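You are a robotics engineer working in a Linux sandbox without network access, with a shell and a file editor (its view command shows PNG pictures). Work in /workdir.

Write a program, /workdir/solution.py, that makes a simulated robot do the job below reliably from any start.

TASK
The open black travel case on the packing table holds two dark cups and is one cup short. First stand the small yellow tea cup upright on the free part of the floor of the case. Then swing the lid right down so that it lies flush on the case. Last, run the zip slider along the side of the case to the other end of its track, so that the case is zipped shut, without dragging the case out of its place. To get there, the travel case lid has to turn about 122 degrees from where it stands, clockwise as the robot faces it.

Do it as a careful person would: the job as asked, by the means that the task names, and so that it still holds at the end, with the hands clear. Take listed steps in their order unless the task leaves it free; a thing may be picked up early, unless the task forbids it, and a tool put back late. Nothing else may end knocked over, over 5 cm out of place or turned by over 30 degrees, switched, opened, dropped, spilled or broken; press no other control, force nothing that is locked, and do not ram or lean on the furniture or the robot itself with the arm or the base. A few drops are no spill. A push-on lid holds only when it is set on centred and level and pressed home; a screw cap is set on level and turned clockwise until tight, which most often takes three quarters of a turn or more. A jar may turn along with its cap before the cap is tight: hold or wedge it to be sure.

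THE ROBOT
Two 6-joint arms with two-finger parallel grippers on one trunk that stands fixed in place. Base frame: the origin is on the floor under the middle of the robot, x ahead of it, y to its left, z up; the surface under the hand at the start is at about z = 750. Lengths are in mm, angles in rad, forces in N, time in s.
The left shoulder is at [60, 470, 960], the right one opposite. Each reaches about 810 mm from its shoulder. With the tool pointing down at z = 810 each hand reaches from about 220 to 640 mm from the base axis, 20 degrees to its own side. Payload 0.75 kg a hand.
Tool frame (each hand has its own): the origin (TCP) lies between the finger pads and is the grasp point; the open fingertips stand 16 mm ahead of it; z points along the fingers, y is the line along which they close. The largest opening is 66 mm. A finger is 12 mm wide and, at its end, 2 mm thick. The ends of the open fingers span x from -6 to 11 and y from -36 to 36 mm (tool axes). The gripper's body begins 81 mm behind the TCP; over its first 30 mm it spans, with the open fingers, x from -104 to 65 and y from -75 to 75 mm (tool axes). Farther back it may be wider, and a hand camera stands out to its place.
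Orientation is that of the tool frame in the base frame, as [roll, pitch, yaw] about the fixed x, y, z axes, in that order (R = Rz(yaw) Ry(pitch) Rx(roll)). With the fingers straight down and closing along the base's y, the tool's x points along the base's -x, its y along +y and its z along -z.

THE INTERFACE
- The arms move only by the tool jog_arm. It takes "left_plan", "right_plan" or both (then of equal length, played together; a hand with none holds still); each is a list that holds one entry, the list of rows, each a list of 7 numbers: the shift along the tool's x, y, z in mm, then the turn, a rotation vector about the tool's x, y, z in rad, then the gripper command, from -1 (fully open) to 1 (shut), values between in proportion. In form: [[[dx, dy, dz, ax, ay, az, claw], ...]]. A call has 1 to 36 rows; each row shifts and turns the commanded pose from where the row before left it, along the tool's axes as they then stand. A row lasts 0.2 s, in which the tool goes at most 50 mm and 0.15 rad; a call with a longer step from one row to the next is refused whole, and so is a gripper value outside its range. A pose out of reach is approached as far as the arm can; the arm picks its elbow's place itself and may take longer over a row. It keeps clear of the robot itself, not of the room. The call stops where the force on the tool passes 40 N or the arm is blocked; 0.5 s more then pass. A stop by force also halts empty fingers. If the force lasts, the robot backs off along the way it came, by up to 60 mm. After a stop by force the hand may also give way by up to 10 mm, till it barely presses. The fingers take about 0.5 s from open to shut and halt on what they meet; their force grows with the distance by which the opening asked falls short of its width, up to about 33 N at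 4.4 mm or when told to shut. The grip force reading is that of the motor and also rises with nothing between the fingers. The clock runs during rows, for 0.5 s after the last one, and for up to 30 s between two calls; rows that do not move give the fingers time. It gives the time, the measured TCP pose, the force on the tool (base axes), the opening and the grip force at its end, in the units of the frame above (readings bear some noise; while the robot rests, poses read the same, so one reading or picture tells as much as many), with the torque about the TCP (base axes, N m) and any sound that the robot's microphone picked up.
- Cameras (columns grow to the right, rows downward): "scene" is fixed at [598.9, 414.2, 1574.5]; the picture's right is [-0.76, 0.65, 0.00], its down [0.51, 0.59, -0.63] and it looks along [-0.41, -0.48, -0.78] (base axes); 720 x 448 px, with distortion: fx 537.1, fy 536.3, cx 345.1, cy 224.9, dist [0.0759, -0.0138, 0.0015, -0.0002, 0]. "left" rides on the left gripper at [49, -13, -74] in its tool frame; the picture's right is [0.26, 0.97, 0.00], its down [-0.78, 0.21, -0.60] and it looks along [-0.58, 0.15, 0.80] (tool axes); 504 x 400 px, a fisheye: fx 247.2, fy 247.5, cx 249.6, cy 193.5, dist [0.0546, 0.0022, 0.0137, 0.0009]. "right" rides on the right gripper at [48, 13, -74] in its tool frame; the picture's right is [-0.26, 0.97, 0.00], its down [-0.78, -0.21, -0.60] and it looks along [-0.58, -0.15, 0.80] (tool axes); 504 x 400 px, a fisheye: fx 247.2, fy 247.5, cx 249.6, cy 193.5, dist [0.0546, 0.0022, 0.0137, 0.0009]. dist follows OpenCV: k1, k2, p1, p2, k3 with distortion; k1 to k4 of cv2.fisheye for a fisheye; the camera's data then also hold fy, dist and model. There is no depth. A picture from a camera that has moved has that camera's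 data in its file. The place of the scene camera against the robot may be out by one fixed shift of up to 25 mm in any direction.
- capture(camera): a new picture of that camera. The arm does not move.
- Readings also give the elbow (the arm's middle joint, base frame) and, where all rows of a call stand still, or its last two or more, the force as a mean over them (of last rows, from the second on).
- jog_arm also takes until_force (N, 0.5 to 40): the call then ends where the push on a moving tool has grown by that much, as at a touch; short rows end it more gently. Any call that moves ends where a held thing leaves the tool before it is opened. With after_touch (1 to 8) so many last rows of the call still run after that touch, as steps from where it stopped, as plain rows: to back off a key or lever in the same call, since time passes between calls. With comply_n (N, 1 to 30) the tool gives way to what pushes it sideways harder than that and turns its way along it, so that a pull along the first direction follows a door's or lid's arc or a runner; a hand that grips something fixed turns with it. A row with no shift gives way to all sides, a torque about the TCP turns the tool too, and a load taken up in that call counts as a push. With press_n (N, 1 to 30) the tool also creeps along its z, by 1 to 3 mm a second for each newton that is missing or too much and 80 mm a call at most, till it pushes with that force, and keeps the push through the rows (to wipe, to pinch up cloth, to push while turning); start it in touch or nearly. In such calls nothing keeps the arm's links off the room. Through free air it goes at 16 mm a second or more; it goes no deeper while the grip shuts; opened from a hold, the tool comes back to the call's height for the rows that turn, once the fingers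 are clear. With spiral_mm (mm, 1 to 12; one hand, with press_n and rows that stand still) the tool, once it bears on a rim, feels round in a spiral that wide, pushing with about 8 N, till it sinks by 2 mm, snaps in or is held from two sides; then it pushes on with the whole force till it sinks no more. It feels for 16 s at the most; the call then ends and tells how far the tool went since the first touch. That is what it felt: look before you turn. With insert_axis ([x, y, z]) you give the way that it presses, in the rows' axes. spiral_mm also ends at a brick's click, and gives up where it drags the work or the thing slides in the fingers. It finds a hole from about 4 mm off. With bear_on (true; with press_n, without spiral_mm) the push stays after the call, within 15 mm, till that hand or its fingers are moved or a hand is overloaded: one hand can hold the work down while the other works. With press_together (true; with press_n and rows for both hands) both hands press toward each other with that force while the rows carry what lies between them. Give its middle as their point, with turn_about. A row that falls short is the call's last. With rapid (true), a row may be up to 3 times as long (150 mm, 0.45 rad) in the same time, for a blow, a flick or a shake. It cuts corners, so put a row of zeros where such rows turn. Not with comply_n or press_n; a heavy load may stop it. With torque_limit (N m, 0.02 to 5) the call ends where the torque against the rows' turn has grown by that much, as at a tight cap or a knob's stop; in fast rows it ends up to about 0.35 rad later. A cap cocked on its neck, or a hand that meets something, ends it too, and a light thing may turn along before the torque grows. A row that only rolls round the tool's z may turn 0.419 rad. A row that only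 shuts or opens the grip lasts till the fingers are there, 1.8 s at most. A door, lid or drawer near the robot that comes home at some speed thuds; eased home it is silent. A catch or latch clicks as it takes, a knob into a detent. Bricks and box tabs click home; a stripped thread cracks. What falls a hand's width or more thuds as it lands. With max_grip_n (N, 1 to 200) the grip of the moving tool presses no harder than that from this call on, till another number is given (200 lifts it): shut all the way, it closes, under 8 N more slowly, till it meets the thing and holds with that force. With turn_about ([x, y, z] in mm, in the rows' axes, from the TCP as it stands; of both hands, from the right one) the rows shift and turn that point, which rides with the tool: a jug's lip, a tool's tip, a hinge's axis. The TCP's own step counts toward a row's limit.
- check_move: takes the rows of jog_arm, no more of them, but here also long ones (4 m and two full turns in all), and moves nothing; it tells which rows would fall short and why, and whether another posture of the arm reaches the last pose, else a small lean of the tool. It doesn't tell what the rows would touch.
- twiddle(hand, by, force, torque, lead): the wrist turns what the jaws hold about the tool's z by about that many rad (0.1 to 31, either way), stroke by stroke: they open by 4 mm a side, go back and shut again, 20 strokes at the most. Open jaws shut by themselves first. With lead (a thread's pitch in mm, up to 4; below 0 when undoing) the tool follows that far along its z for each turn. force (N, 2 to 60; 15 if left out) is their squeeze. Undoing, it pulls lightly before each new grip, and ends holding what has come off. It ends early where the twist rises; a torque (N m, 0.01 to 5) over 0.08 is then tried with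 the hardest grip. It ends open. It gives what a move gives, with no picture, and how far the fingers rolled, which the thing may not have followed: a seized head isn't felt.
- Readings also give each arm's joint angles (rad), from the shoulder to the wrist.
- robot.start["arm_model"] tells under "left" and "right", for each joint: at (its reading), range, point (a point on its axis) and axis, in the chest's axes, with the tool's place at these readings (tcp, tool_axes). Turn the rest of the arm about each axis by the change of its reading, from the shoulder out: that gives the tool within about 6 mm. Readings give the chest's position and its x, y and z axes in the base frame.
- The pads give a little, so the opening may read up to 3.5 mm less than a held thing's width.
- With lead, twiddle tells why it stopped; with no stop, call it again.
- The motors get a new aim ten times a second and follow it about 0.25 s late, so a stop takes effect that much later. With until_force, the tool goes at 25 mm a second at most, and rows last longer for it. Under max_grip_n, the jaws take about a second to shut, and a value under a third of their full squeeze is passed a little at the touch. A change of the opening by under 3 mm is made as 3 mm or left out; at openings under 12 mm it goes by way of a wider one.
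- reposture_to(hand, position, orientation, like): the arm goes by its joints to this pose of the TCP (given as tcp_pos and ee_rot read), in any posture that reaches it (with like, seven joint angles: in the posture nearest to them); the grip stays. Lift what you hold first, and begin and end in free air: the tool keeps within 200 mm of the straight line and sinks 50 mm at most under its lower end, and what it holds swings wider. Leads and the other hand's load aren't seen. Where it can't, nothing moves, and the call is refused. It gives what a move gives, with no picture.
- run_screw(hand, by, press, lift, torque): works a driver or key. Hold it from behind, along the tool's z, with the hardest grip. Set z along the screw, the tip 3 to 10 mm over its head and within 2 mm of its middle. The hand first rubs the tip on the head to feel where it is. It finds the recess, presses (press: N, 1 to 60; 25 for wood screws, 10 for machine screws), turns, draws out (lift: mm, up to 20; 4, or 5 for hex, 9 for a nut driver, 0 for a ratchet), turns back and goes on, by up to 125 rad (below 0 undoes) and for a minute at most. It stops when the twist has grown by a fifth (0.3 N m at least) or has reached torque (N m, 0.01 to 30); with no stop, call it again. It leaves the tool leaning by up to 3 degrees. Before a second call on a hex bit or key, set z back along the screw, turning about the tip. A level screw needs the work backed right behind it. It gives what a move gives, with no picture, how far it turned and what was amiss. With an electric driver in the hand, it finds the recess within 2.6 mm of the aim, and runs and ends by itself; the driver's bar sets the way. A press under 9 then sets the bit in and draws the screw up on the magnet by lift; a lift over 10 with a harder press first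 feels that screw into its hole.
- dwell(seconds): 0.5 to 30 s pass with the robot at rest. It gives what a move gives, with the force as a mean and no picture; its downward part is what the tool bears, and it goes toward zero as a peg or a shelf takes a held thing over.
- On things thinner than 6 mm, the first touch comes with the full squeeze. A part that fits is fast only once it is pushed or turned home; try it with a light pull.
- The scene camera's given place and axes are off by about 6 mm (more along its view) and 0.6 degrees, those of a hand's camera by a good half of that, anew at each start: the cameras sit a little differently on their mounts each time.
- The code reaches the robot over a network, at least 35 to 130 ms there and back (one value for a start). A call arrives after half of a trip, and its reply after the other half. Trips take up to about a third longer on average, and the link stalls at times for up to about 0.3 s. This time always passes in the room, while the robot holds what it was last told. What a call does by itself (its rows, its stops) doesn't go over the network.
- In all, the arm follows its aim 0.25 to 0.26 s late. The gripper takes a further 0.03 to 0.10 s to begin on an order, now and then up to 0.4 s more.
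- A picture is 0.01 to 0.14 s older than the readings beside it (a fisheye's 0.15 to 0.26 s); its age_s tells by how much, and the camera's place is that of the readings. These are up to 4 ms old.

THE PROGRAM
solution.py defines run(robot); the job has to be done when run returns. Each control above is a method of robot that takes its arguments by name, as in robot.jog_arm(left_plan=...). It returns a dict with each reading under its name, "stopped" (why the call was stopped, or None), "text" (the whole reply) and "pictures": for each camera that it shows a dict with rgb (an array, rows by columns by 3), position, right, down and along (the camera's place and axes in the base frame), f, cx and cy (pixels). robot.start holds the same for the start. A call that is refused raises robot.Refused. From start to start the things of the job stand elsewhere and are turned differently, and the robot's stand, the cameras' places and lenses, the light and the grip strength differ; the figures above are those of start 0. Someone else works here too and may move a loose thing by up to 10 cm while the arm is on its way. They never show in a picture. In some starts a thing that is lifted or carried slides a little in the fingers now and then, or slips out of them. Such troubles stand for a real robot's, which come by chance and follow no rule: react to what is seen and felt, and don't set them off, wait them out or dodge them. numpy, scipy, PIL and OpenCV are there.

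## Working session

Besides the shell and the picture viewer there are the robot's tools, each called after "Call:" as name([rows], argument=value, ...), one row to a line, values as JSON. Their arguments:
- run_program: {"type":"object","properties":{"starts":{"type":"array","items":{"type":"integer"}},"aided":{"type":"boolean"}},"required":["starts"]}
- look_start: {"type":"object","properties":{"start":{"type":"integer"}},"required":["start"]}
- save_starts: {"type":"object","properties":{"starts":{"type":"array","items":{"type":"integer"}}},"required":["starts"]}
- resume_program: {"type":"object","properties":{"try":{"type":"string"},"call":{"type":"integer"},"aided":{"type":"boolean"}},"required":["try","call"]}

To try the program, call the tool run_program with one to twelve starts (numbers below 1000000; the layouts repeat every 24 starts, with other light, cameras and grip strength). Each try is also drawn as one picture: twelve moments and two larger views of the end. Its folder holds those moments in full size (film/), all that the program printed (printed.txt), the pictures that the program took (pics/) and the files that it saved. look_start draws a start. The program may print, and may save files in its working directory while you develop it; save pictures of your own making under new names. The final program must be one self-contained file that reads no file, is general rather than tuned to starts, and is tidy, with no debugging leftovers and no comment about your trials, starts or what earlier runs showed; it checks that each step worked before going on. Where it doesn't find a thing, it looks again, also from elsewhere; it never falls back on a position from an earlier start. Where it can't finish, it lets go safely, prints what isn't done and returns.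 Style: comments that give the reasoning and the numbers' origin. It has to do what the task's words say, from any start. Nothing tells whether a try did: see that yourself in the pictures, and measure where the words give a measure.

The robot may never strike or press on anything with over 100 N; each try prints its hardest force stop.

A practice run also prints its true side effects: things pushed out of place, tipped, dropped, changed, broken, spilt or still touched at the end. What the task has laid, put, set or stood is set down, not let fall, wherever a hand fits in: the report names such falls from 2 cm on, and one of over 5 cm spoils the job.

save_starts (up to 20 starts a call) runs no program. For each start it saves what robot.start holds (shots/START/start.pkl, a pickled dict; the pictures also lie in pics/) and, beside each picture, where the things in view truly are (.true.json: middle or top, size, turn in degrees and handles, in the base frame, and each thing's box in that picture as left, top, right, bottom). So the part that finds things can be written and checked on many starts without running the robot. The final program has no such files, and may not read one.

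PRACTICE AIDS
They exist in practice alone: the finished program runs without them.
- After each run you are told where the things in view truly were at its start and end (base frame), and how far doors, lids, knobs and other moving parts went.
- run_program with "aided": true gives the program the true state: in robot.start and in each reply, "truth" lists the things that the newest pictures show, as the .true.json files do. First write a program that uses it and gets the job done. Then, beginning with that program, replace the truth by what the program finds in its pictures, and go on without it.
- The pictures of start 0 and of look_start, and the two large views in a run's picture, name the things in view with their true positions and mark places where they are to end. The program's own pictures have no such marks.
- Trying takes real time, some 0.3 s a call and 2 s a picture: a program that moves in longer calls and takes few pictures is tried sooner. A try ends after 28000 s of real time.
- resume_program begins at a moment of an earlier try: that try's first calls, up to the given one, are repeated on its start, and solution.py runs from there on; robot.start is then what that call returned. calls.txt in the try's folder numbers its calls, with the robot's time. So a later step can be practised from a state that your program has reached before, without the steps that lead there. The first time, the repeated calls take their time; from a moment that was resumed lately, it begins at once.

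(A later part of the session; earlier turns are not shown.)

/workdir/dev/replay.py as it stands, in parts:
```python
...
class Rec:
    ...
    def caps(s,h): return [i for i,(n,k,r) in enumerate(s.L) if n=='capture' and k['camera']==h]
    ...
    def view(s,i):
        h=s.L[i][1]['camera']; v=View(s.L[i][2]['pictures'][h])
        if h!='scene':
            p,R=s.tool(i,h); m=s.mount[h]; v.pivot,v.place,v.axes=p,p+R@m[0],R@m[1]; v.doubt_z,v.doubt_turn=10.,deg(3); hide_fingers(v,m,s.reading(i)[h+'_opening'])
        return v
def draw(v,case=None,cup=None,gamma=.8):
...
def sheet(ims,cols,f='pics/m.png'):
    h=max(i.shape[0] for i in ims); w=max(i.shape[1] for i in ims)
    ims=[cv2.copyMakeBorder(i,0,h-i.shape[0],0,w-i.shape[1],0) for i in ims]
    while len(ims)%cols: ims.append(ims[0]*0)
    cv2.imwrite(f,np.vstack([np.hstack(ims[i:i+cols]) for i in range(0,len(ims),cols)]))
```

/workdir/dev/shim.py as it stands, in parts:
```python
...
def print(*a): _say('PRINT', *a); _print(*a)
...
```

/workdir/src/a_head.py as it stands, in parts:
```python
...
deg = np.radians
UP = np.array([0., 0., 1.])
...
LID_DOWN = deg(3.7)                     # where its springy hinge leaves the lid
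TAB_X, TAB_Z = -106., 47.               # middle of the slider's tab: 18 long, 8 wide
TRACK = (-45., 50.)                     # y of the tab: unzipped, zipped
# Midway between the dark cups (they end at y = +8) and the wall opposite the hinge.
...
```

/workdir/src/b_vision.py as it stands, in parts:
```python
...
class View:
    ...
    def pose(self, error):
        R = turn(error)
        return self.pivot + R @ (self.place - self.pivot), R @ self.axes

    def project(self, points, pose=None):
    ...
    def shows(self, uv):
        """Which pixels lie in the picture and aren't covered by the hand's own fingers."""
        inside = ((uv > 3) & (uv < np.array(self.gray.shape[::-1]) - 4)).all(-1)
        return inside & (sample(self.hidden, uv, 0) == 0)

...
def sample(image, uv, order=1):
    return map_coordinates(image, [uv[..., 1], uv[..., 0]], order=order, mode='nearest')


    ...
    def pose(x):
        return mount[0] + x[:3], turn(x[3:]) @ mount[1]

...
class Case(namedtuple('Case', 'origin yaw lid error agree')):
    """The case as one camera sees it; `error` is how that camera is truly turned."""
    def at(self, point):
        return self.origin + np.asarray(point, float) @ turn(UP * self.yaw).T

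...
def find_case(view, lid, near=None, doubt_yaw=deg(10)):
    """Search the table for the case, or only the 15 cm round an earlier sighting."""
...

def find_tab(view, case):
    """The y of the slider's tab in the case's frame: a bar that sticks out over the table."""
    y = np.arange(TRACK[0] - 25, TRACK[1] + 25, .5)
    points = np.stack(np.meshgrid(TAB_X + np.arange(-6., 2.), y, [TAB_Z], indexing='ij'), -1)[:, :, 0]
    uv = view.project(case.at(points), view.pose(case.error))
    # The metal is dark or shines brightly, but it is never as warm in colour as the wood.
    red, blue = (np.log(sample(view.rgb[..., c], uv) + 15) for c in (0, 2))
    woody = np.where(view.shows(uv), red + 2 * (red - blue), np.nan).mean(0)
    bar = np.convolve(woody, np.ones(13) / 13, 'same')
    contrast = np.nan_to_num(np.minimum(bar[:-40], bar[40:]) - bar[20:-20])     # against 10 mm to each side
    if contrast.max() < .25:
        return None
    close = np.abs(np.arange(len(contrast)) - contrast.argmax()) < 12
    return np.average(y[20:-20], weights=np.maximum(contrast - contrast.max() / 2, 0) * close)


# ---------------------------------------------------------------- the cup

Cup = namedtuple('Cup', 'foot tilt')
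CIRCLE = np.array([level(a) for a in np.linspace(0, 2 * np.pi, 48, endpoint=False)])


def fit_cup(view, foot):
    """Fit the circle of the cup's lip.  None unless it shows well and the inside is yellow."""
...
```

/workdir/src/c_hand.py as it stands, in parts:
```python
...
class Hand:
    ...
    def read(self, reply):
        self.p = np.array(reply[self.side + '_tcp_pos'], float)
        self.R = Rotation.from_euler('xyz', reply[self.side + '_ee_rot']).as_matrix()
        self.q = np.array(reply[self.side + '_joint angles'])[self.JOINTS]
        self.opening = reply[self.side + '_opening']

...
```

```bash
cd /workdir; cat src/d_job.py; cat dev/shim.py dev/build.sh dev/show.sh dev/replay.py
```

```text
# ---------------------------------------------------------------- the job

# Tool points: on the pads where they meet the cup's lip (11 mm short of their ends,
# since the fingers' linkage has to stay above the case's rim), and where they meet the tab.
CUP_GRIP = np.array([2., 0., 5.])
TAB_GRIP = np.array([2., 0., 9.])
FINGER_END = 16.
# Where the hand stops and looks on its way to the cup: (short of the grip, over it).  The jaws
# leave only 3 mm a side, so they come down behind the cup, where it is narrow, and slide on.
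STATIONS = [(30, 100), (22, 38), (24, 0)]


class Job:
    def __init__(self, robot):
        self.robot = robot
        # Rest poses: high over the table and out to the sides, clear of each other's work.
        self.left = Hand(robot, 'left', (np.array([300., 400., 1090.]), aim(deg(-16), deg(5))))
        self.right = Hand(robot, 'right', (np.array([290., -330., 1030.]), aim(deg(31), deg(5))))
        self.case = None                # latest sighting, from any camera
        self.yaw = None                 # its heading by the scene camera

    def scene(self):
        return View(self.robot.capture(camera='scene')['pictures']['scene'])

    def sweep(self, hand):
        """Views from a hand of all the table that it reaches, for a thing that wasn't found."""
        toward = 1 if hand is self.right else -1
        self.rise(hand)
        for heading, radius in [(30, 260), (60, 300), (55, 430), (30, 420), (5, 400), (0, 250)]:
            heading = deg(heading * toward)
            p = hand.shoulder + radius * level(heading) + UP * 100
            hand.move(p, R=aim(heading, deg(8)))
            yield hand.look()

    def rise(self, hand, height=280.):
        """Straight up; 280 mm takes the fingertips above the upright lid."""
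        if hand.p[2] < TABLE + height - 10:
            p = np.r_[hand.p[:2], TABLE + height]
            hand.move(hand.p + UP * min(70, p[2] - hand.p[2]), step=20)
            hand.move(p, R=aim(hand.heading(p), hand.lean_for(p)))

    def retire(self, hand):
        self.rise(hand)
        hand.move(hand.rest[0], R=hand.rest[1])

    # ---- finding things

    def locate_case(self, hand, lid):
        """A first guess of the case: by the scene camera, or else by a hand's."""
        case = find_case(self.scene(), lid)
        if case and case.agree > 100:
            self.yaw = case.yaw
        if not case:
            case = next(filter(None, (find_case(view, lid) for view in self.sweep(hand))), None)
        if not case:
            raise Setback('the case is nowhere to be seen')
        self.case = case

    def inspect_case(self, hand, lid):
        """Measure the case from above with a hand's camera; returns it and the view."""
        if self.case is None:
            self.locate_case(hand, lid)
        for attempt in range(4):
            near = self.case._replace(yaw=self.case.yaw if self.yaw is None else self.yaw)
            # The camera sees what lies short of the fingertips and between the fingers.
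            if hand is self.right:
                p = near.at(FREE_SPOT + UP * 185)
                p -= 65 * level(hand.heading(p))
                R = aim(hand.heading(p), hand.lean_for(p + UP * 30))
            else:
                p, R = near.at([TAB_X - 15, 0, 235]), aim(near.yaw, deg(10))
            p = p + [[0, 0, 0], [0, 0, 0], [-20, -25, 25], [0, 0, 0]][attempt]
            hand.move(p, R=R)
            view = hand.look()
            case = find_case(view, lid, near, deg(10 if self.yaw is None else 1.5))
            if case:
                self.case = case
                if np.linalg.norm((case.origin - near.origin)[:2]) < 45:
                    return case, view
            elif attempt == 2:
                self.locate_case(hand, lid)
        self.case = None
        raise Setback(f'the {hand.side} camera does not make out the case')

    def locate_cup(self):
        cup = find_cup(self.scene())
        if not cup:
            cup = next(filter(None, map(find_cup, self.sweep(self.right))), None)
        if not cup:
            raise Setback('the yellow cup is nowhere to be seen')
        return np.r_[cup.foot[:2], TABLE]

    # ---- step 1: the cup

    def pack_cup(self):
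        hand = self.right
        foot = self.locate_cup()
        case, view = self.inspect_case(hand, LID_OPEN)
        cup = find_cup(view, case.at(FREE_SPOT), 90)
        if not self.stands_well(cup, case):
            # The cup is taken with the lean that the arm needs at the case, to stay upright.
            lean = hand.lean_for(case.at(FREE_SPOT + UP * 110))
            hang = self.take_cup(cup.foot if cup else foot, lean, case)
            self.set_cup_down(case, lean, hang)
            case, view = self.inspect_case(hand, LID_OPEN)
            if not self.stands_well(find_cup(view, case.at(FREE_SPOT), 90), case):
                raise Setback('the cup is not seen standing on the free floor')
        self.retire(hand)

    @staticmethod
    def stands_well(cup, case):
        """Upright, on the floor, and clear of the walls and the dark cups (by 22 mm either way)."""
        if not cup:
            return False
        off = case.local(cup.foot) - FREE_SPOT
        return abs(off[0]) < 28 and abs(off[1]) < 20 and abs(off[2]) < 12 and cup.tilt < deg(12)

    @staticmethod
    def grip_point(foot, R, short=0., high=0.):
        """The TCP for a grip on the cup's lip, or that far short of it and over it."""
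        ahead = np.cross(R[:, 1], UP)
        return foot + UP * (CUP_HEIGHT - 2.5 + high) - R @ CUP_GRIP - short * ahead

    def plan_grip(self, foot, lean, case):
        """Tool axes for the grip: as near as can be to straight on from the shoulder, with the
        fingers clear of the case's wall and the hand clear of the robot's own stand."""
        hand, options = self.right, []
        side = np.sign(case.gap(foot))
        for swing in (0, 20, -20, 40, -40, 60, -60, 80, 100, 120):
            heading = hand.heading(foot) + deg(swing)
            # Corners of the strip that the open fingers sweep at the height of the rim.
            swept = [foot + a * level(heading) + b * level(heading + np.pi / 2)
                     for a in (-40, -15, 10) for b in (-46, 46)]
            room = min(6, (side * case.gap(np.array(swept))).min())
            # With the fingers upright the cup is set down tilted, so that comes last.
            options += [(abs(swing) - 20 * room, aim(heading, max(lean, hand.lean_for(foot + UP * 130)))),
                        (abs(swing) - 20 * room + 150, aim(heading, 0))]
        margin = np.array([-6., 0., -4.])       # for what the nearer looks will change
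        for _, R in sorted(options, key=lambda option: option[0]):
            if hand.reaches(R, *(self.grip_point(foot + margin, R, *station) for station in STATIONS + [(0, 0)])):
                return R
        return None

    def take_cup(self, foot, lean, case):
        """Grip the cup across its lip.  Returns where its foot then is, in the tool's axes."""
        hand = self.right
        R = aim(hand.heading(foot), max(lean, hand.lean_for(foot + UP * 130)))
        station = 0
        for _ in range(12):
            hand.move(self.grip_point(foot, R, *STATIONS[station]), R=R, step=10 if station else 35)
            hand.settle(5 if station else 10)
            cup = find_cup(hand.look(), foot)
            if not cup:
                raise Setback('the cup is not where it was seen')
            shift, foot = np.linalg.norm(cup.foot - foot), cup.foot
            if station == 0:
                before, R = R, self.plan_grip(foot, lean, case)
                if R is None:
                    raise Setback('the right hand finds no way to grip the cup')
                station += shift < 35 and np.linalg.norm(turn_vector(R @ before.T)) < deg(25)
            elif shift > (15, 6)[station - 1]:      # more than a camera's error: it was moved
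                hand.move(np.r_[hand.p[:2], foot[2] + CUP_HEIGHT + 70], step=15)
                station = 0
            elif station == 1:
                station = 2
            else:
                break
        else:
            raise Setback('the hand does not get lined up with the cup')
        hand.move(self.grip_point(foot, R, 18), step=5)
        hand.settle(5, across=1.3)
        hand.move(self.grip_point(foot, R), step=5)
        hand.settle(3.5)
        hand.grip(0, max_grip_n=22)
        if not 50 < hand.opening < 62:
            raise Setback(f'the jaws closed to {hand.opening} mm, not on the 60 mm cup')
        return (foot - hand.p) @ R

    def set_cup_down(self, case, lean, hang):
        hand = self.right
        spot = case.at(FREE_SPOT)
        R = aim(hand.heading(spot), lean)
        hang = R @ hang
        over = spot - hang + UP * (CASE_RIM - CASE_FLOOR + 22)
        hand.move(np.r_[hand.p[:2], over[2]], step=12)
        hand.move(over, R=R, step=20)
        # The cup may have slid in the fingers.
        view = hand.look()
        if hand.opening < 45:
            raise Setback('the cup has slipped out')
        cup = find_cup(view, hand.p + hang, 30)
        hand.move(spot - (cup.foot - hand.p if cup else hang) + UP * 12, step=8)
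        hand.feel_down(36)
        hand.grip(66)
        hand.move(hand.p + UP * 60 - 12 * level(hand.heading(spot)), step=10)

    # ---- step 2: the lid

    def close_lid(self):
        hand = self.left
        case, _ = self.inspect_case(hand, self.case.lid if self.case else LID_OPEN)
        if case.lid > deg(40):
            # Shut fingers come down behind the lid, 27 mm short of its edge, and follow its
            # arc just on its back.  From 60 degrees on it sinks by its own weight.
            def behind(angle, out):
                return case.at(on_lid([0, -188, out], deg(angle))) + UP * FINGER_END

            R = aim(case.yaw - np.pi / 2, 0)
            start = behind(np.degrees(max(case.lid, LID_OPEN)), 88)
            self.rise(hand, 300)
            hand.claw = 1.
            hand.move(np.r_[start[:2], TABLE + 300], R=R)
            hand.move(start, step=25)
            hand.move(*[behind(angle, 45) for angle in (120, 110, 100, 90, 80, 70, 60)], step=12)
            hand.wait(2)
            hand.claw = -1.
            hand.move(hand.p + UP * 40)
            self.case = case._replace(lid=LID_DOWN)
            case, _ = self.inspect_case(hand, LID_DOWN)
        if case.lid > deg(12):
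            raise Setback(f'the lid stands at {np.degrees(case.lid):.0f} degrees')
        # Press it right down: 15 mm past the touch is about 8 N on this soft arm.
        top = case.at(on_lid([0, -137, 47], LID_DOWN)) + UP * FINGER_END
        hand.claw = 1.
        hand.move(top + UP * 30, R=aim(case.yaw - deg(50), deg(10)))
        hand.move(top - UP * 15, step=6)
        hand.wait(1)
        hand.move(hand.p + UP * 70, step=15)
        hand.claw = -1.

    # ---- step 3: the zip

    def slider(self):
        """The case, and where its slider stands."""
        case, view = self.inspect_case(self.left, LID_DOWN)
        tab = find_tab(view, case)
        if tab is None:
            raise Setback('the zip slider does not show')
        return case, tab, view

    def zip_up(self):
        case, tab, view = self.slider()
        if tab < TRACK[1] - 3:
            self.pull_slider(case, tab, view)
            case, tab, _ = self.slider()
            if tab < TRACK[1] - 3:
                raise Setback(f'the slider is {TRACK[1] - tab:.0f} mm short of the end')
        self.retire(self.left)

    def pull_slider(self, case, tab, view):
        hand = self.left
        # One view from above can't tell the hand's tilt from a shift; a second, nearer one can.
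        hand.move(case.at([TAB_X + 5, tab, TAB_Z + 100]), R=aim(case.yaw, deg(12)))
        nearer = hand.look()
        case = fit_case([view, nearer], case, deg(1.5))
        tab = find_tab(nearer, case) if case else None
        if tab is None:
            raise Setback('the zip slider does not show from close by')
        R = aim(case.yaw, deg(20))      # this lean keeps the fingers' front edge off the lid
        ahead, along = level(case.yaw), level(case.yaw + np.pi / 2)
        p = case.at([TAB_X, tab, TAB_Z]) - R @ TAB_GRIP
        hand.move(p - 25 * ahead + UP * 60, R=turn(-case.error) @ R)
        hand.look()
        hand.grip(36)
        hand.move(p - 10 * ahead + UP * 22, step=10)
        hand.settle(3)
        hand.move(p, step=6)
        hand.settle(2.5)
        hand.look()
        hand.grip(0)
        if not 4 < hand.opening < 11:
            raise Setback(f'the jaws closed to {hand.opening} mm, not on the 8 mm tab')
        # The slider runs about as hard as the light case slides, and pressing on the lid
        # would clamp it.  So the pinch keeps the case from turning, and bears down on the
        # tab until that has sunk 3 mm, which adds the friction that holds the case.
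        start, way = hand.p, TRACK[1] - tab + 4
        for _ in range(14):
            gone = hand.p - start
            if gone @ along > way - 1:
                break
            hand.nudge(along * min(12, way - gone @ along) - .7 * (gone @ ahead) * ahead
                       + UP * np.clip(1.2 * (-3 - gone[2]), -4, 6))
        # Slacken the pull before the weight comes off, or the case would jump ahead.
        hand.nudge(-7 * along)
        hand.grip(40)
        hand.claw = -1.
        hand.move(hand.p - 30 * ahead + UP * 60, step=15)

    def let_go(self, hand):
        """After a setback: put down what is held, open, and get clear, as far as each goes."""
        with suppress(Setback, self.robot.Refused):
            if hand.claw > 0 and hand.opening > 45:
                hand.feel_down(120)
        with suppress(Setback, self.robot.Refused):
            if hand.opening > 3:        # shut, empty fingers could shove things by opening
                hand.grip(66 if hand.opening > 40 else 36)
        with suppress(Setback, self.robot.Refused):
            self.rise(hand)
        with suppress(Setback, self.robot.Refused):
            hand.go_to_rest()
            hand.grip(66)


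def run(robot):
    job = Job(robot)
    steps = [(job.pack_cup, job.right, 'standing the cup in the case'),
             (job.close_lid, job.left, 'closing the lid'),
             (job.zip_up, job.left, 'running the zip')]
    for hand in (job.left, job.right):
        hand.go_to_rest()
        hand.calibrate()
    for number, (step, hand, name) in enumerate(steps):
        for _ in range(6):
            try:
                step()
                print('Done:', name)
                break
            except (Setback, robot.Refused) as why:
                print(f'Setback in {name}: {why}')
                job.let_go(hand)
        else:
            print('Not done:', ', '.join(name for _, _, name in steps[number:]))
            return


# ======== development shim (not part of the final program)
import pickle as _pk, traceback as _tb, sys as _sys
_run = run
_LOG = []
_TXT = []; _T = [0]
np.set_printoptions(precision=1, suppress=True, linewidth=200)
def _say(*a): _TXT.append(' '.join(map(str, a)))
def _truth(r):
    t = r.get('truth')
    if t is None: return
    t = t.get('things', t) if isinstance(t, dict) else t
    o = []
    for x in t:
        if x['name'] == 'tea cup' and x['size'][0] == 60 and x['centre'][0] < 700: o.append(('cup', x['centre'], x['tilt']))
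        if x['name'] == 'travel case' and 'centre' in x: o.append(('case', x['centre'], x['yaw'], x['tilt']))
        if 'now' in x and x['name'] in ('travel case lid', 'zip slider'): o.append((x['name'][-3:], x['now']))
    if o != _T[0]: _say('      TRUTH', *o)
    _T[0] = o
class _Proxy:
    def __init__(s, r): s._r = r; s.start = r.start; s.Refused = r.Refused; _LOG.append(('start', {}, r.start))
    def __getattr__(s, n):
        def f(**k):
            out = getattr(s._r, n)(**k); _LOG.append((n, k, out))
            if n == 'capture': _say('  capture', len(_LOG) - 1, k['camera']); _truth(out)
            if n == 'check_move': _say('  check', out['text'][:110])
            if out.get('stopped'): _say('  STOPPED', out['text'][:600])
            return out
        return f
def _wrap(name, fmt):
    f = globals()[name]
    def g(*a, **k):
        r = f(*a, **k); _say('    ', name, 'None' if r is None else fmt(r, *a)); return r
    globals()[name] = g
_wrap('find_case', lambda c, *a: f'{c.origin} yaw,lid {np.degrees([c.yaw, c.lid])} err {np.degrees(c.error)} n {c.agree}')
_fc = fit_case
def fit_case(views, *a):
    c = _fc(views, *a)
    if len(views) > 1: _say('     fit2', c and f'{c.origin} yaw,lid {np.degrees([c.yaw, c.lid])} err {np.degrees(c.error)} n {c.agree}')
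    return c
_wrap('find_cup', lambda c, *a: f'{c.foot} tilt {np.degrees(c.tilt):.1f}')
_wrap('find_tab', lambda t, *a: f'{t:.1f}')
_wrap('fit_mount', lambda m, v, m0, o: f'{m[0]} change {m[0] - m0[0]} {np.degrees(turn_vector(m[1] @ m0[1].T))}')
_send = Hand.send
_MOVES = []
def _s(self, poses, **k):
    try: _send(self, poses, **k)
    finally:
        who = _sys._getframe(1).f_code.co_name + '<' + _sys._getframe(2).f_code.co_name
        r = _LOG[-1][2]
        _MOVES.append((who, self.side, self.command, self.p, self.R, self.q, self.drag.copy()))
        _say(len(_LOG) - 1, who, self.side[0], 't', r['clock'], self.p, 'miss', self.goal[0] - self.p if who[:4] == 'move' else '', 'lead', self.command[0] - self.p, 'F', r[self.side + '_force'], 'op', self.opening, r[self.side + '_finger_force'], [l for l in r['text'].split('\n') if 'sound' in l or 'hear' in l] or '')
Hand.send = _s
_print = print
def print(*a): _say('PRINT', *a); _print(*a)
def run(robot):
    try: _run(_Proxy(robot))
    except Exception: print(_tb.format_exc())
    _pk.dump(_LOG, open('calls.pkl', 'wb')); _pk.dump(_MOVES, open('moves.pkl', 'wb')); open('log.txt', 'w').write('\n'.join(_TXT) + '\n')
#!/bin/sh
cd /workdir; cat src/a_head.py src/b_vision.py src/c_hand.py src/d_job.py > solution.py
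[ "$1" = final ] || cat dev/shim.py >> solution.py
python3 -c "import ast;ast.parse(open('solution.py').read())" && wc -l solution.py
#!/bin/sh
# show.sh run from to
sed 's/ F \[.*op/ op/; s/  */ /g' /workdir/runs/$1/log.txt | grep -v -e calibrate -e capture | sed -n "$2,$3p" | cut -c1-${4:-140}
"""helpers: rebuild the views of a recorded run"""
import pickle,sys,glob
exec(''.join(open('/workdir/src/'+f).read() for f in ('a_head.py','b_vision.py','c_hand.py','d_job.py')))
np.set_printoptions(precision=1,suppress=True,linewidth=200)
class Rec:
    def __init__(s,run):
        s.L=pickle.load(open(f'/workdir/runs/{run}/calls.pkl','rb')); s.mount={}; st=s.L[0][2]
        for h in ('left','right'):
            p,R=s.tool(0,h); v=View(st['pictures'][h]); m=(R.T@(v.place-p),R.T@v.axes); g=0
            for n,i in enumerate(s.caps(h)[:6]):
                v=View(s.L[i][2]['pictures'][h]); v.gray=g=np.maximum(g,v.gray)
                r=fit_mount(v,m,66.) if n else None
                if r: m=r; break
            s.mount[h]=m
    def caps(s,h): return [i for i,(n,k,r) in enumerate(s.L) if n=='capture' and k['camera']==h]
    def reading(s,i):
        while 'left_tcp_pos' not in s.L[i][2]: i-=1
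        return s.L[i][2]
    def tool(s,i,h):
        r=s.reading(i); return np.array(r[h+'_tcp_pos']),Rotation.from_euler('xyz',r[h+'_ee_rot']).as_matrix()
    def view(s,i):
        h=s.L[i][1]['camera']; v=View(s.L[i][2]['pictures'][h])
        if h!='scene':
            p,R=s.tool(i,h); m=s.mount[h]; v.pivot,v.place,v.axes=p,p+R@m[0],R@m[1]; v.doubt_z,v.doubt_turn=10.,deg(3); hide_fingers(v,m,s.reading(i)[h+'_opening'])
        return v
def draw(v,case=None,cup=None,gamma=.8):
    im=(255*(v.rgb[:,:,::-1]/255)**gamma).astype(np.uint8).copy()
    cv2.drawContours(im,cv2.findContours(v.hidden,cv2.RETR_LIST,cv2.CHAIN_APPROX_NONE)[0],-1,(255,128,0),1)
    def dots(uv,c):
        for u in uv: cv2.circle(im,tuple(np.clip(u,-9,2000).round().astype(int)),0,c,-1)
    if case:
        pose=v.pose(case.error); eye=case.local(pose[0])
        dots(v.project(case.at(silhouette(BASE_SHELL,eye)),pose),(0,0,255))
        dots(v.project(case.at(silhouette(on_lid(LID_SHELL,case.lid),eye)),pose),(0,255,0))
        dots(v.project(case.at([[x,y,TAB_Z] for x in(-115,-97) for y in (-49,-41,46,54)]),pose),(255,0,255))
    if cup: dots(v.project(cup.foot+UP*LIP_HEIGHT+LIP_RADIUS*CIRCLE),(0,0,255))
    return im
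def sheet(ims,cols,f='pics/m.png'):
    h=max(i.shape[0] for i in ims); w=max(i.shape[1] for i in ims)
    ims=[cv2.copyMakeBorder(i,0,h-i.shape[0],0,w-i.shape[1],0) for i in ims]
    while len(ims)%cols: ims.append(ims[0]*0)
    cv2.imwrite(f,np.vstack([np.hstack(ims[i:i+cols]) for i in range(0,len(ims),cols)]))
```

```bash
cd /workdir; tail -12 runs/019_start1/log.txt | cut -c1-220; cat > /tmp/t1.py <<'E'
exec(open('/workdir/dev/replay.py').read())
r=Rec('019_start1')
c=r.caps('left'); print(c)
ims=[]
for i in c[-3:]:
    v=r.view(i)
    near=Case(np.array([400.,100,750]),0.,LID_DOWN,np.zeros(3),0)
    case=find_case(v,LID_DOWN,near,deg(1.5)); print(i,case)
    im=draw(v,case)
    uv=v.project(case.at([TAB_X,-45,TAB_Z]),v.pose(case.error)).round().astype(int)
    ims+= [im, cv2.resize(im[uv[1]-40:uv[1]+40,uv[0]-50:uv[0]+50],None,fx=5,fy=5,interpolation=cv2.INTER_CUBIC)]
sheet(ims[-4:],2)
E
python3 /tmp/t1.py
```

```text
122 move<rise l t 155.2 [ 270.2  108.6 1028.7] miss [ 0.4 -0.3  1.3] lead [-0.2  2.1 16.3] F [5.1, -9.9, 0.6] op 66.0 0.2 
124 grip<let_go l t 157.6 [ 303.5  398.4 1084.1] miss  lead [-3.5  1.6  5.9] F [10.0, -4.4, 2.9] op 66.0 0.1 
126 move<inspect_case l t 161.2 [269.7 111.3 980.4] miss [ 1.6 -2.9  0.3] lead [ 2.6 -6.8  6.2] F [-4.8, 12.1, -2.5] op 66.0 0.1 
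  capture 128 left
     find_case [392.5 109.7 746.1] yaw,lid [0.1 3.1] err [1.3 1.7 2.2] n 108
     find_tab None
PRINT Setback in running the zip: the zip slider does not show
129 grip<let_go l t 163.2 [269.8 109.6 980.5] miss  lead [ 2.5 -5.1  6.1] F [-4.8, 12.3, -2.1] op 66.0 0.1 
131 move<rise l t 165.6 [ 268.   109.2 1028.2] miss [1.9 0.1 1.8] lead [-0.1 -0.2 20.7] F [1.4, -1.8, -8.1] op 66.0 0.1 
132 move<rise l t 168.3 [ 268.7  109.5 1029.3] miss [ 1.2 -0.2  0.7] lead [ 0.5  2.3 15.3] F [6.1, -12.3, 0.2] op 66.0 0.0 
134 grip<let_go l t 170.7 [ 303.7  398.5 1084.1] miss  lead [-3.7  1.5  5.9] F [11.8, -4.6, 4.8] op 66.0 0.0 
PRINT Not done: running the zip
[4, 7, 61, 71, 78, 88, 98, 108, 118, 128]
108 Case(origin=array([392.1, 109.1, 745.8]), yaw=np.float64(-0.007708464646372636), lid=np.float64(0.050848773865587886), error=array([0., 0., 0.]), agree=np.int64(108))
118 Case(origin=array([392.2, 108.7, 745.7]), yaw=np.float64(-0.006937233507088012), lid=np.float64(0.05386923437418436), error=array([0., 0., 0.]), agree=np.int64(107))
128 Case(origin=array([393.3, 107.9, 746.5]), yaw=np.float64(-0.007193877644671718), lid=np.float64(0.05587076946423285), error=array([0., 0., 0.]), agree=np.int64(108))
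```

View /workdir/pics/m.png

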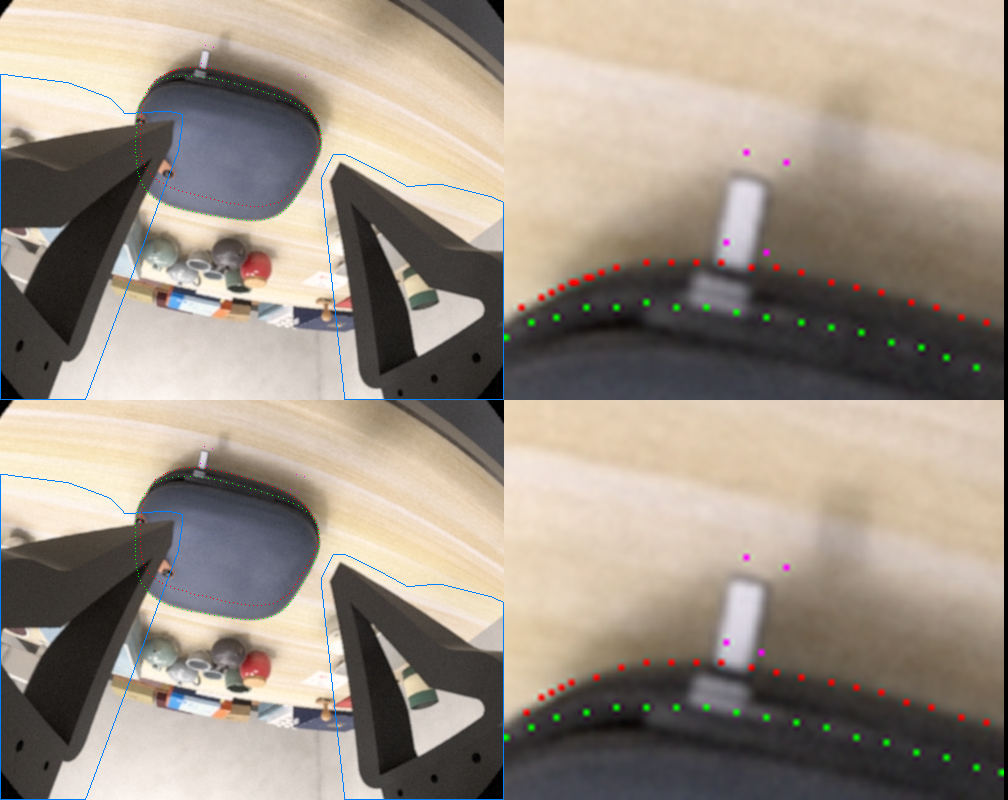

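```bash
cd /workdir; python3 - <<'E'
import json,glob
f=sorted(glob.glob('shots/1/pics/*scene*.true.json'))[0]
t=json.load(open(f)); t=t.get('things',t) if isinstance(t,dict) else t
for x in t:
    if 'case' in x['name'] or 'zip' in x['name']: print(x)
E
ls runs; ls runs/014*/pics | head -40; cat runs/014*/printed.txt | head -40 | cut -c1-200
```

```text
{'name': 'travel case', 'top': [400.0, 100.0, 755.0], 'size': [120.0, 150.0], 'yaw': 1.0}
{'name': 'travel case lid', 'centre': [399.0, 295.0, 868.0], 'handles': [[400.0, 338.0, 967.0]], 'moves': 'turns', 'axis': [-1.0, 0.0, 0.0], 'pivot': [400.0, 208.0, 797.0], 'now': 125.0, 'shut_open': [0.0, 125.0], 'box': [427, 259, 559, 409]}
{'name': 'zip slider', 'centre': [301.0, 55.0, 798.0], 'handles': [[292.0, 55.0, 797.0]], 'moves': 'slides', 'axis': [0.0, -1.0, 0.0], 'now': 95.0, 'shut_open': [0.0, 95.0], 'box': [323, 299, 330, 313]}
{'name': 'travel case', 'centre': [400.0, 100.0, 773.0], 'size': [179.0, 215.0, 46.0], 'yaw': 0.0, 'tilt': 0, 'foot_top_z': [750.0, 796.0], 'box': [289, 310, 433, 431]}
003_start0
004_start3
005_start1
005_start10
005_start4
006_start1
007_start1
008_start1
009_start1
010_start1
011_start1
012_start1
013_start1
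014_start1
015_start2
015_start5
015_start7
015_start9
016_start1
017_start1
018_start1
019_start1
128_scene.json
128_scene.png
130_scene.json
130_scene.png
133_left.json
133_left.png
136_left.json
136_left.png
142_left.json
142_left.png
145_scene.json
145_scene.png
147_scene.json
147_scene.png
149_scene.json
149_scene.png
151_scene.json
151_scene.png
153_scene.json
153_scene.png
155_left.json
155_left.png
157_scene.json
157_scene.png
159_scene.json
159_scene.png
161_scene.json
161_scene.png
163_left.json
163_left.png
165_scene.json
165_scene.png
167_scene.json
167_scene.png
169_scene.json
169_scene.png
171_left.json
171_left.png
173_scene.json
173_scene.png
 left t 94.0 [218.7, 99.3, 981.0] cmd-meas [ 1.3  0.7 19. ] F [2.0, -4.4, -6.2] T [-0.37, 0.13, -0.11] open 33.0 0.1 stopped None []
 left t 95.5 [264.2, 61.2, 864.9] cmd-meas [ 3.1 -3.7  3.2] F [-5.1, 12.8, 1.2] T [0.38, -0.03, 0.13] open 33.0 0.0 stopped None []
 left t 97.9 [279.3, 58.4, 829.3] cmd-meas [ 3.  -0.9  3.8] F [-3.9, 7.7, 4.6] T [0.36, 0.11, 0.2] open 33.0 0.0 stopped None []
 left t 100.6 [289.6, 59.5, 802.0] cmd-meas [ 2.7 -2.   3.1] F [-4.1, 10.3, 5.4] T [0.36, 0.13, 0.16] open 33.0 0.0 stopped None []
 left t 101.3 [292.5, 57.1, 805.0] cmd-meas [ 2.5 -1.6  6.3] F [-6.0, 12.3, 0.4] T [-0.39, -0.1, -0.17] open 33.0 0.1 stopped None []
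 left t 102.2 [292.4, 57.9, 805.4] cmd-meas [ 2.4 -2.   9. ] F [-4.6, 11.0, -0.8] T [-0.37, -0.14, -0.19] open 33.0 0.1 stopped None []
 left t 104.2 [292.5, 57.7, 806.2] cmd-meas [ 2.3 -1.8  8.2] F [-5.5, 10.5, -0.1] T [-0.41, -0.13, -0.17] open 7.0 28.9 stopped None []
 left t 105.9 [292.6, 57.4, 806.4] cmd-meas [ 2.2 -1.5  8. ] F [-4.8, 9.7, 0.0] T [-0.37, -0.05, -0.16] open 7.0 29.1 stopped None []
   STATE lid 3.9 slider (94.3, [301.0, 53.0, 798.0]) case ([400.0, 98.0, 773.0], 0.0, 0)
 left t 106.9 [292.5, 58.4, 805.6] cmd-meas [ 2.3  1.5 14.8] F [4.3, -13.8, -4.8] T [-0.39, -0.1, -0.13] open 7.0 29.2 stopped None []
   STATE lid 3.9 slider (94.3, [301.0, 54.0, 798.0]) case ([400.0, 99.0, 773.0], 0.0, 0)
 left t 108.1 [292.1, 70.5, 805.8] cmd-meas [ 2.8  1.4 12. ] F [5.6, -16.3, -1.3] T [0.36, 0.12, 0.09] open 7.0 28.6 stopped None []
[-0.5 13.1 -0.6]
   STATE lid 3.9 slider (83.4, [301.0, 66.0, 798.0]) case ([400.0, 99.0, 773.0], 0.0, 0)
 left t 109.3 [292.3, 80.0, 805.3] cmd-meas [2.9 3.9 9.6] F [3.7, -15.1, 0.3] T [0.38, 0.15, 0.12] open 7.0 29.3 stopped None []
[-0.3 22.6 -1.1]
   STATE lid 3.9 slider (73.9, [301.0, 76.0, 798.0]) case ([400.0, 99.0, 773.0], 0.0, 0)
 left t 110.5 [292.2, 90.3, 805.3] cmd-meas [3.2 5.6 7.3] F [3.9, -15.8, 1.3] T [0.33, 0.1, 0.09] open 7.0 29.3 stopped None []
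[-0.4 32.9 -1.1]
   STATE lid 3.9 slider (63.9, [301.0, 86.0, 798.0]) case ([400.0, 99.0, 773.0], 0.0, 0)
 left t 112.8 [292.3, 101.5, 805.0] cmd-meas [3.4 6.4 5.3] F [2.8, -14.5, 3.6] T [0.33, 0.08, 0.13] open 7.0 28.5 stopped None []
[-0.3 44.1 -1.4]
   STATE lid 3.8 slider (52.7, [301.0, 97.0, 798.0]) case ([400.0, 99.0, 773.0], 0.0, 0)
 left t 114.0 [292.2, 112.9, 805.0] cmd-meas [3.7 7.  3.4] F [1.4, -13.1, 3.5] T [0.32, 0.09, 0.13] open 7.0 28.8 stopped None []
[-0.4 55.5 -1.4]
   STATE lid 4.3 slider (41.5, [301.0, 108.0, 798.0]) case ([400.0, 99.0, 773.0], 0.0, 0)
 left t 115.2 [291.3, 123.8, 803.0] cmd-meas [4.9 8.1 3.5] F [0.0, -14.2, 4.8] T [0.33, 0.06, 0.11] open 7.0 29.0 stopped None []
[-1.3 66.4 -3.4]
   STATE lid 4.8 slider (31.2, [300.0, 119.0, 796.0]) case ([399.0, 99.0, 776.0], -1.0, 3)
 left t 117.5 [292.8, 137.0, 802.7] cmd-meas [3.9 6.9 4.6] F [1.2, -14.1, 1.6] T [0.33, 0.11, 0.13] open 7.0 29.1 stopped None []
[ 0.2 79.6 -3.7]
   STATE lid 5.5 slider (18.9, [301.0, 132.0, 796.0]) case ([401.0, 100.0, 776.0], -1.0, 3)
 left t 118.7 [293.0, 150.4, 802.7] cmd-meas [3.6 5.5 5.5] F [1.8, -13.0, 1.8] T [0.32, 0.07, 0.16] open 7.0 29.2 stopped None []
[ 0.4 93.  -3.7]
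   STATE lid 3.5 slider (5.8, [301.0, 146.0, 796.0]) case ([401.0, 100.0, 776.0], -1.0, 3)
 left t 119.7 [293.2, 156.6, 802.6] cmd-meas [3.1 5.3 6.4] F [3.5, -15.5, 1.2] T [0.35, 0.09, 0.11] open 7.0 29.3 stopped None []
[ 0.6 99.2 -3.8]
   STATE lid 3.5 slider (-0.0, [302.0, 152.0, 796.0]) case ([401.0, 100.0, 776.0], -1.0, 3)
 left t 122.0 [292.3, 161.2, 804.8] cmd-meas [ 4.  -3.3 14.2] F [-0.5, 1.1, -3.9] T [-0.39, -0.13, -0.25] open 7.0 28.8 stopped None []
   STATE lid 3.8 slider (-0.0, [301.0, 157.0, 798.0]) case ([400.0, 106.0, 773.0], 0.0, 0)
```

```bash
cd /workdir; python3 - <<'E'
import re
s=open('src/b_vision.py').read()
a=s.index('def find_tab'); b=s.index('# ---------------------------------------------------------------- the cup')
s=s[:a]+'''def find_tab(view, case):
    """The middle of the slider's tab in the case's frame: a bar that sticks out over the table."""
    step = .5
    x, y = TAB[0] + np.arange(-20, 8, step), np.arange(TRACK[0] - 25, TRACK[1] + 25, step)
    uv = view.project(case.at(np.stack(np.meshgrid(x, y, [TAB[2]], indexing='ij'), -1)[:, :, 0]),
                      view.pose(case.error))
    # The metal is dark or shines, by the angle; it is also cooler in colour than wood and shadows.
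    red, green, blue = (np.log(sample(view.rgb[..., c], uv) + 15) for c in range(3))
    colour = cv2.blur(np.dstack([green, 3 * (red - blue)]), (9, 3))
    colour[~view.shows(uv)] = np.nan
    # Against the table 8 mm to either side.
    contrast = np.nan_to_num(np.minimum(*(np.linalg.norm(colour - np.roll(colour, side, 1), axis=-1)
                                          for side in (16, -16))))[:, 16:-16]
    bar, y = contrast[x > TAB[0] - 1].mean(0), y[16:-16]
    if bar.max() < .35:
        return None
    middle = np.average(y, weights=np.maximum(bar - bar.max() / 2, 0) * (np.abs(y - y[bar.argmax()]) < 6))
    # It ends where the contrast, followed outward, has fallen to half.
    faded = (contrast[:, np.abs(y - middle).argmin()] < bar.max() / 2) & (x < TAB[0])
    return np.array([x[faded][-1] + TAB_LENGTH / 2, middle, TAB[2]]) if faded.any() else None


'''+s[b:]
open('src/b_vision.py','w').write(s)
s=open('src/a_head.py').read()
s=s.replace("""TAB_X, TAB_Z = -106., 47.               # middle of the slider's tab: 18 long, 8 wide
""","""TAB = np.array([-106., 0., 47.])        # middle of the slider's tab, which is 8 wide
TAB_LENGTH = 18.
""")
open('src/a_head.py','w').write(s)
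s=open('dev/replay.py').read()
s=s.replace("[x,y,TAB_Z]","[x,y,47]")
open('dev/replay.py','w').write(s)
E
cat > /tmp/t1.py <<'E'
exec(open('/workdir/dev/replay.py').read())
r=Rec('019_start1')
c=r.caps('left'); print(c)
for i in c[-7:]:
    v=r.view(i)
    near=Case(np.array([400.,100,750]),0.,LID_DOWN,np.zeros(3),0)
    case=find_case(v,LID_DOWN,near,deg(1.5)); print(i,case.origin,np.degrees(case.error),find_tab(v,case))
E
python3 /tmp/t1.py
```

```text
[4, 7, 61, 71, 78, 88, 98, 108, 118, 128]
71 [388.8 117.6 750.3] [2.9 1.8 1.9] [-101.  -47.   47.]
78 [391.2 109.7 744.9] [1.5 2.2 1.6] [-101.   -47.4   47. ]
88 [392.6 108.2 745.7] [1.2 1.9 1.7] [-101.   -47.2   47. ]
98 [391.8 109.9 746.1] [1.6 2.  1.8] [-101.   -47.5   47. ]
108 [392.1 109.1 745.8] [1.5 2.  1.7] [-101.   -47.3   47. ]
118 [392.2 108.7 745.7] [1.3 1.8 1.5] [-101.   -47.1   47. ]
128 [393.3 107.9 746.5] [1.2 1.5 1.6] [-101.5  -47.    47. ]
```

```bash
cd /workdir; python3 - <<'E'
s=open('src/b_vision.py').read()
s=s.replace('"""The middle of the slider\'s tab in the case\'s frame: a bar that sticks out over the table."""','"""Where to pinch the slider\'s tab, a bar that sticks out over the table; in the case\'s frame."""')
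s=s.replace("TAB[0] + np.arange(-20, 8, step)","TAB[0] + np.arange(-20, 5, step)")
s=s.replace("contrast[x > TAB[0] - 1].mean(0)","contrast[x > TAB[0] - 4].mean(0)")
s=s.replace("x[faded][-1] + TAB_LENGTH / 2","x[faded][-1] + TAB_END")
open('src/b_vision.py','w').write(s)
s=open('src/a_head.py').read()
s=s.replace("""TAB = np.array([-106., 0., 47.])        # middle of the slider's tab, which is 8 wide
TAB_LENGTH = 18.
""","""TAB = np.array([-102., 0., 47.])        # where the slider's 8 mm wide tab is pinched ...
TAB_END = 8.                            # ... which is this far from its end
""")
open('src/a_head.py','w').write(s)
s=open('src/d_job.py').read()
s=s.replace("near.at([TAB_X - 15, 0, 235])","near.at(TAB + [-20, 0, 190])")
s=s.replace("if tab < TRACK[1] - 3:","if tab[1] < TRACK[1] - 3:").replace("{TRACK[1] - tab:.0f}","{TRACK[1] - tab[1]:.0f}")
s=s.replace("case.at([TAB_X + 5, tab, TAB_Z + 100])","case.at(tab + UP * 100)")
s=s.replace("case.at([TAB_X, tab, TAB_Z]) - R","case.at(tab) - R")
s=s.replace("TRACK[1] - tab + 4","TRACK[1] - tab[1] + 4")
open('src/d_job.py','w').write(s)
s=open('dev/shim.py').read()
s=s.replace("lambda t, *a: f'{t:.1f}'","lambda t, *a: f'{t}'")
open('dev/shim.py','w').write(s)
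E
dev/build.sh; grep -n TAB_[XZ] solution.py
```

```text
997 solution.py
```

Call:
run_program(starts=[1], aided=true)

```text
start 1: the program ran to its end; ended at 134 s after 111 calls; force stops 0; side effects: none; picture: runs/020_start1/film.png
truly, at the start (base frame, mm): tea cup middle [292.0, -127.0, 767.0], turned -29.0 degrees; travel case top [400.0, 100.0, 755.0], turned 1.0 degrees; travel case lid middle [399.0, 295.0, 868.0], turned to 125.0 degrees (shut 0.0, open 125.0); zip slider middle [301.0, 55.0, 798.0], slid to 95.0 (shut 0.0, open 95.0); travel case middle [400.0, 100.0, 773.0], turned 0.0 degrees; tea cup middle [368.0, 140.0, 771.0], turned 1.0 degrees; tea cup middle [432.0, 135.0, 771.0], turned 1.0 degrees; pressed tea button middle [530.0, -125.0, 761.0], turned -90.0 degrees; tea dish middle [530.0, -140.0, 759.0], turned -90.0 degrees; pressed tea button middle [530.0, -155.0, 761.0], turned -90.0 degrees; dial middle [530.0, 350.0, 798.0], turned to 0.0 degrees (shut 0.0, open 355.0)
truly, at the end (base frame, mm): travel case lid middle [401.0, 97.0, 835.0], turned to 3.5 degrees (shut 0.0, open 125.0); zip slider middle [303.0, 147.0, 798.0], slid to 0.0 (shut 0.0, open 95.0); small gift box lid middle [560.0, -470.0, 837.0], turned -88.0 degrees; tasting bowl middle [540.0, -290.0, 773.0], turned -90.0 degrees; dial middle [530.0, 350.0, 798.0], turned to 0.0 degrees (shut 0.0, open 355.0); tea scale tare button middle [514.0, 465.0, 769.0], slid to -0.0 (shut 0.0, open 2.0); tea timer middle [530.0, 350.0, 767.0], turned -90.0 degrees; small gift box middle [560.0, -470.0, 798.0], turned -88.0 degrees; pressed tea button middle [530.0, -155.0, 761.0], turned -90.0 degrees; tea dish middle [530.0, -140.0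, 759.0], turned -90.0 degrees; pressed tea button middle [530.0, -125.0, 761.0], turned -90.0 degrees
truly, parts that move: travel case lid turns from 0 (shut) to 125 (open) degrees: 125 at the start, 2.6 to 125 on the way, 3.5 at the end; zip slider slides from 0 (shut) to 95 (open) mm: 95 at the start, -0 to 95 on the way, 0 at the end; dial turns from 0 (shut) to 355 (open) degrees: 0 at the start, 0 to 0 on the way, 0 at the end; tea scale tare button slides from 0 (shut) to 2 (open) mm: -0 at the start, -0 to -0 on the way, -0 at the end
Done: standing the cup in the case
Done: closing the lid
Done: running the zip
```

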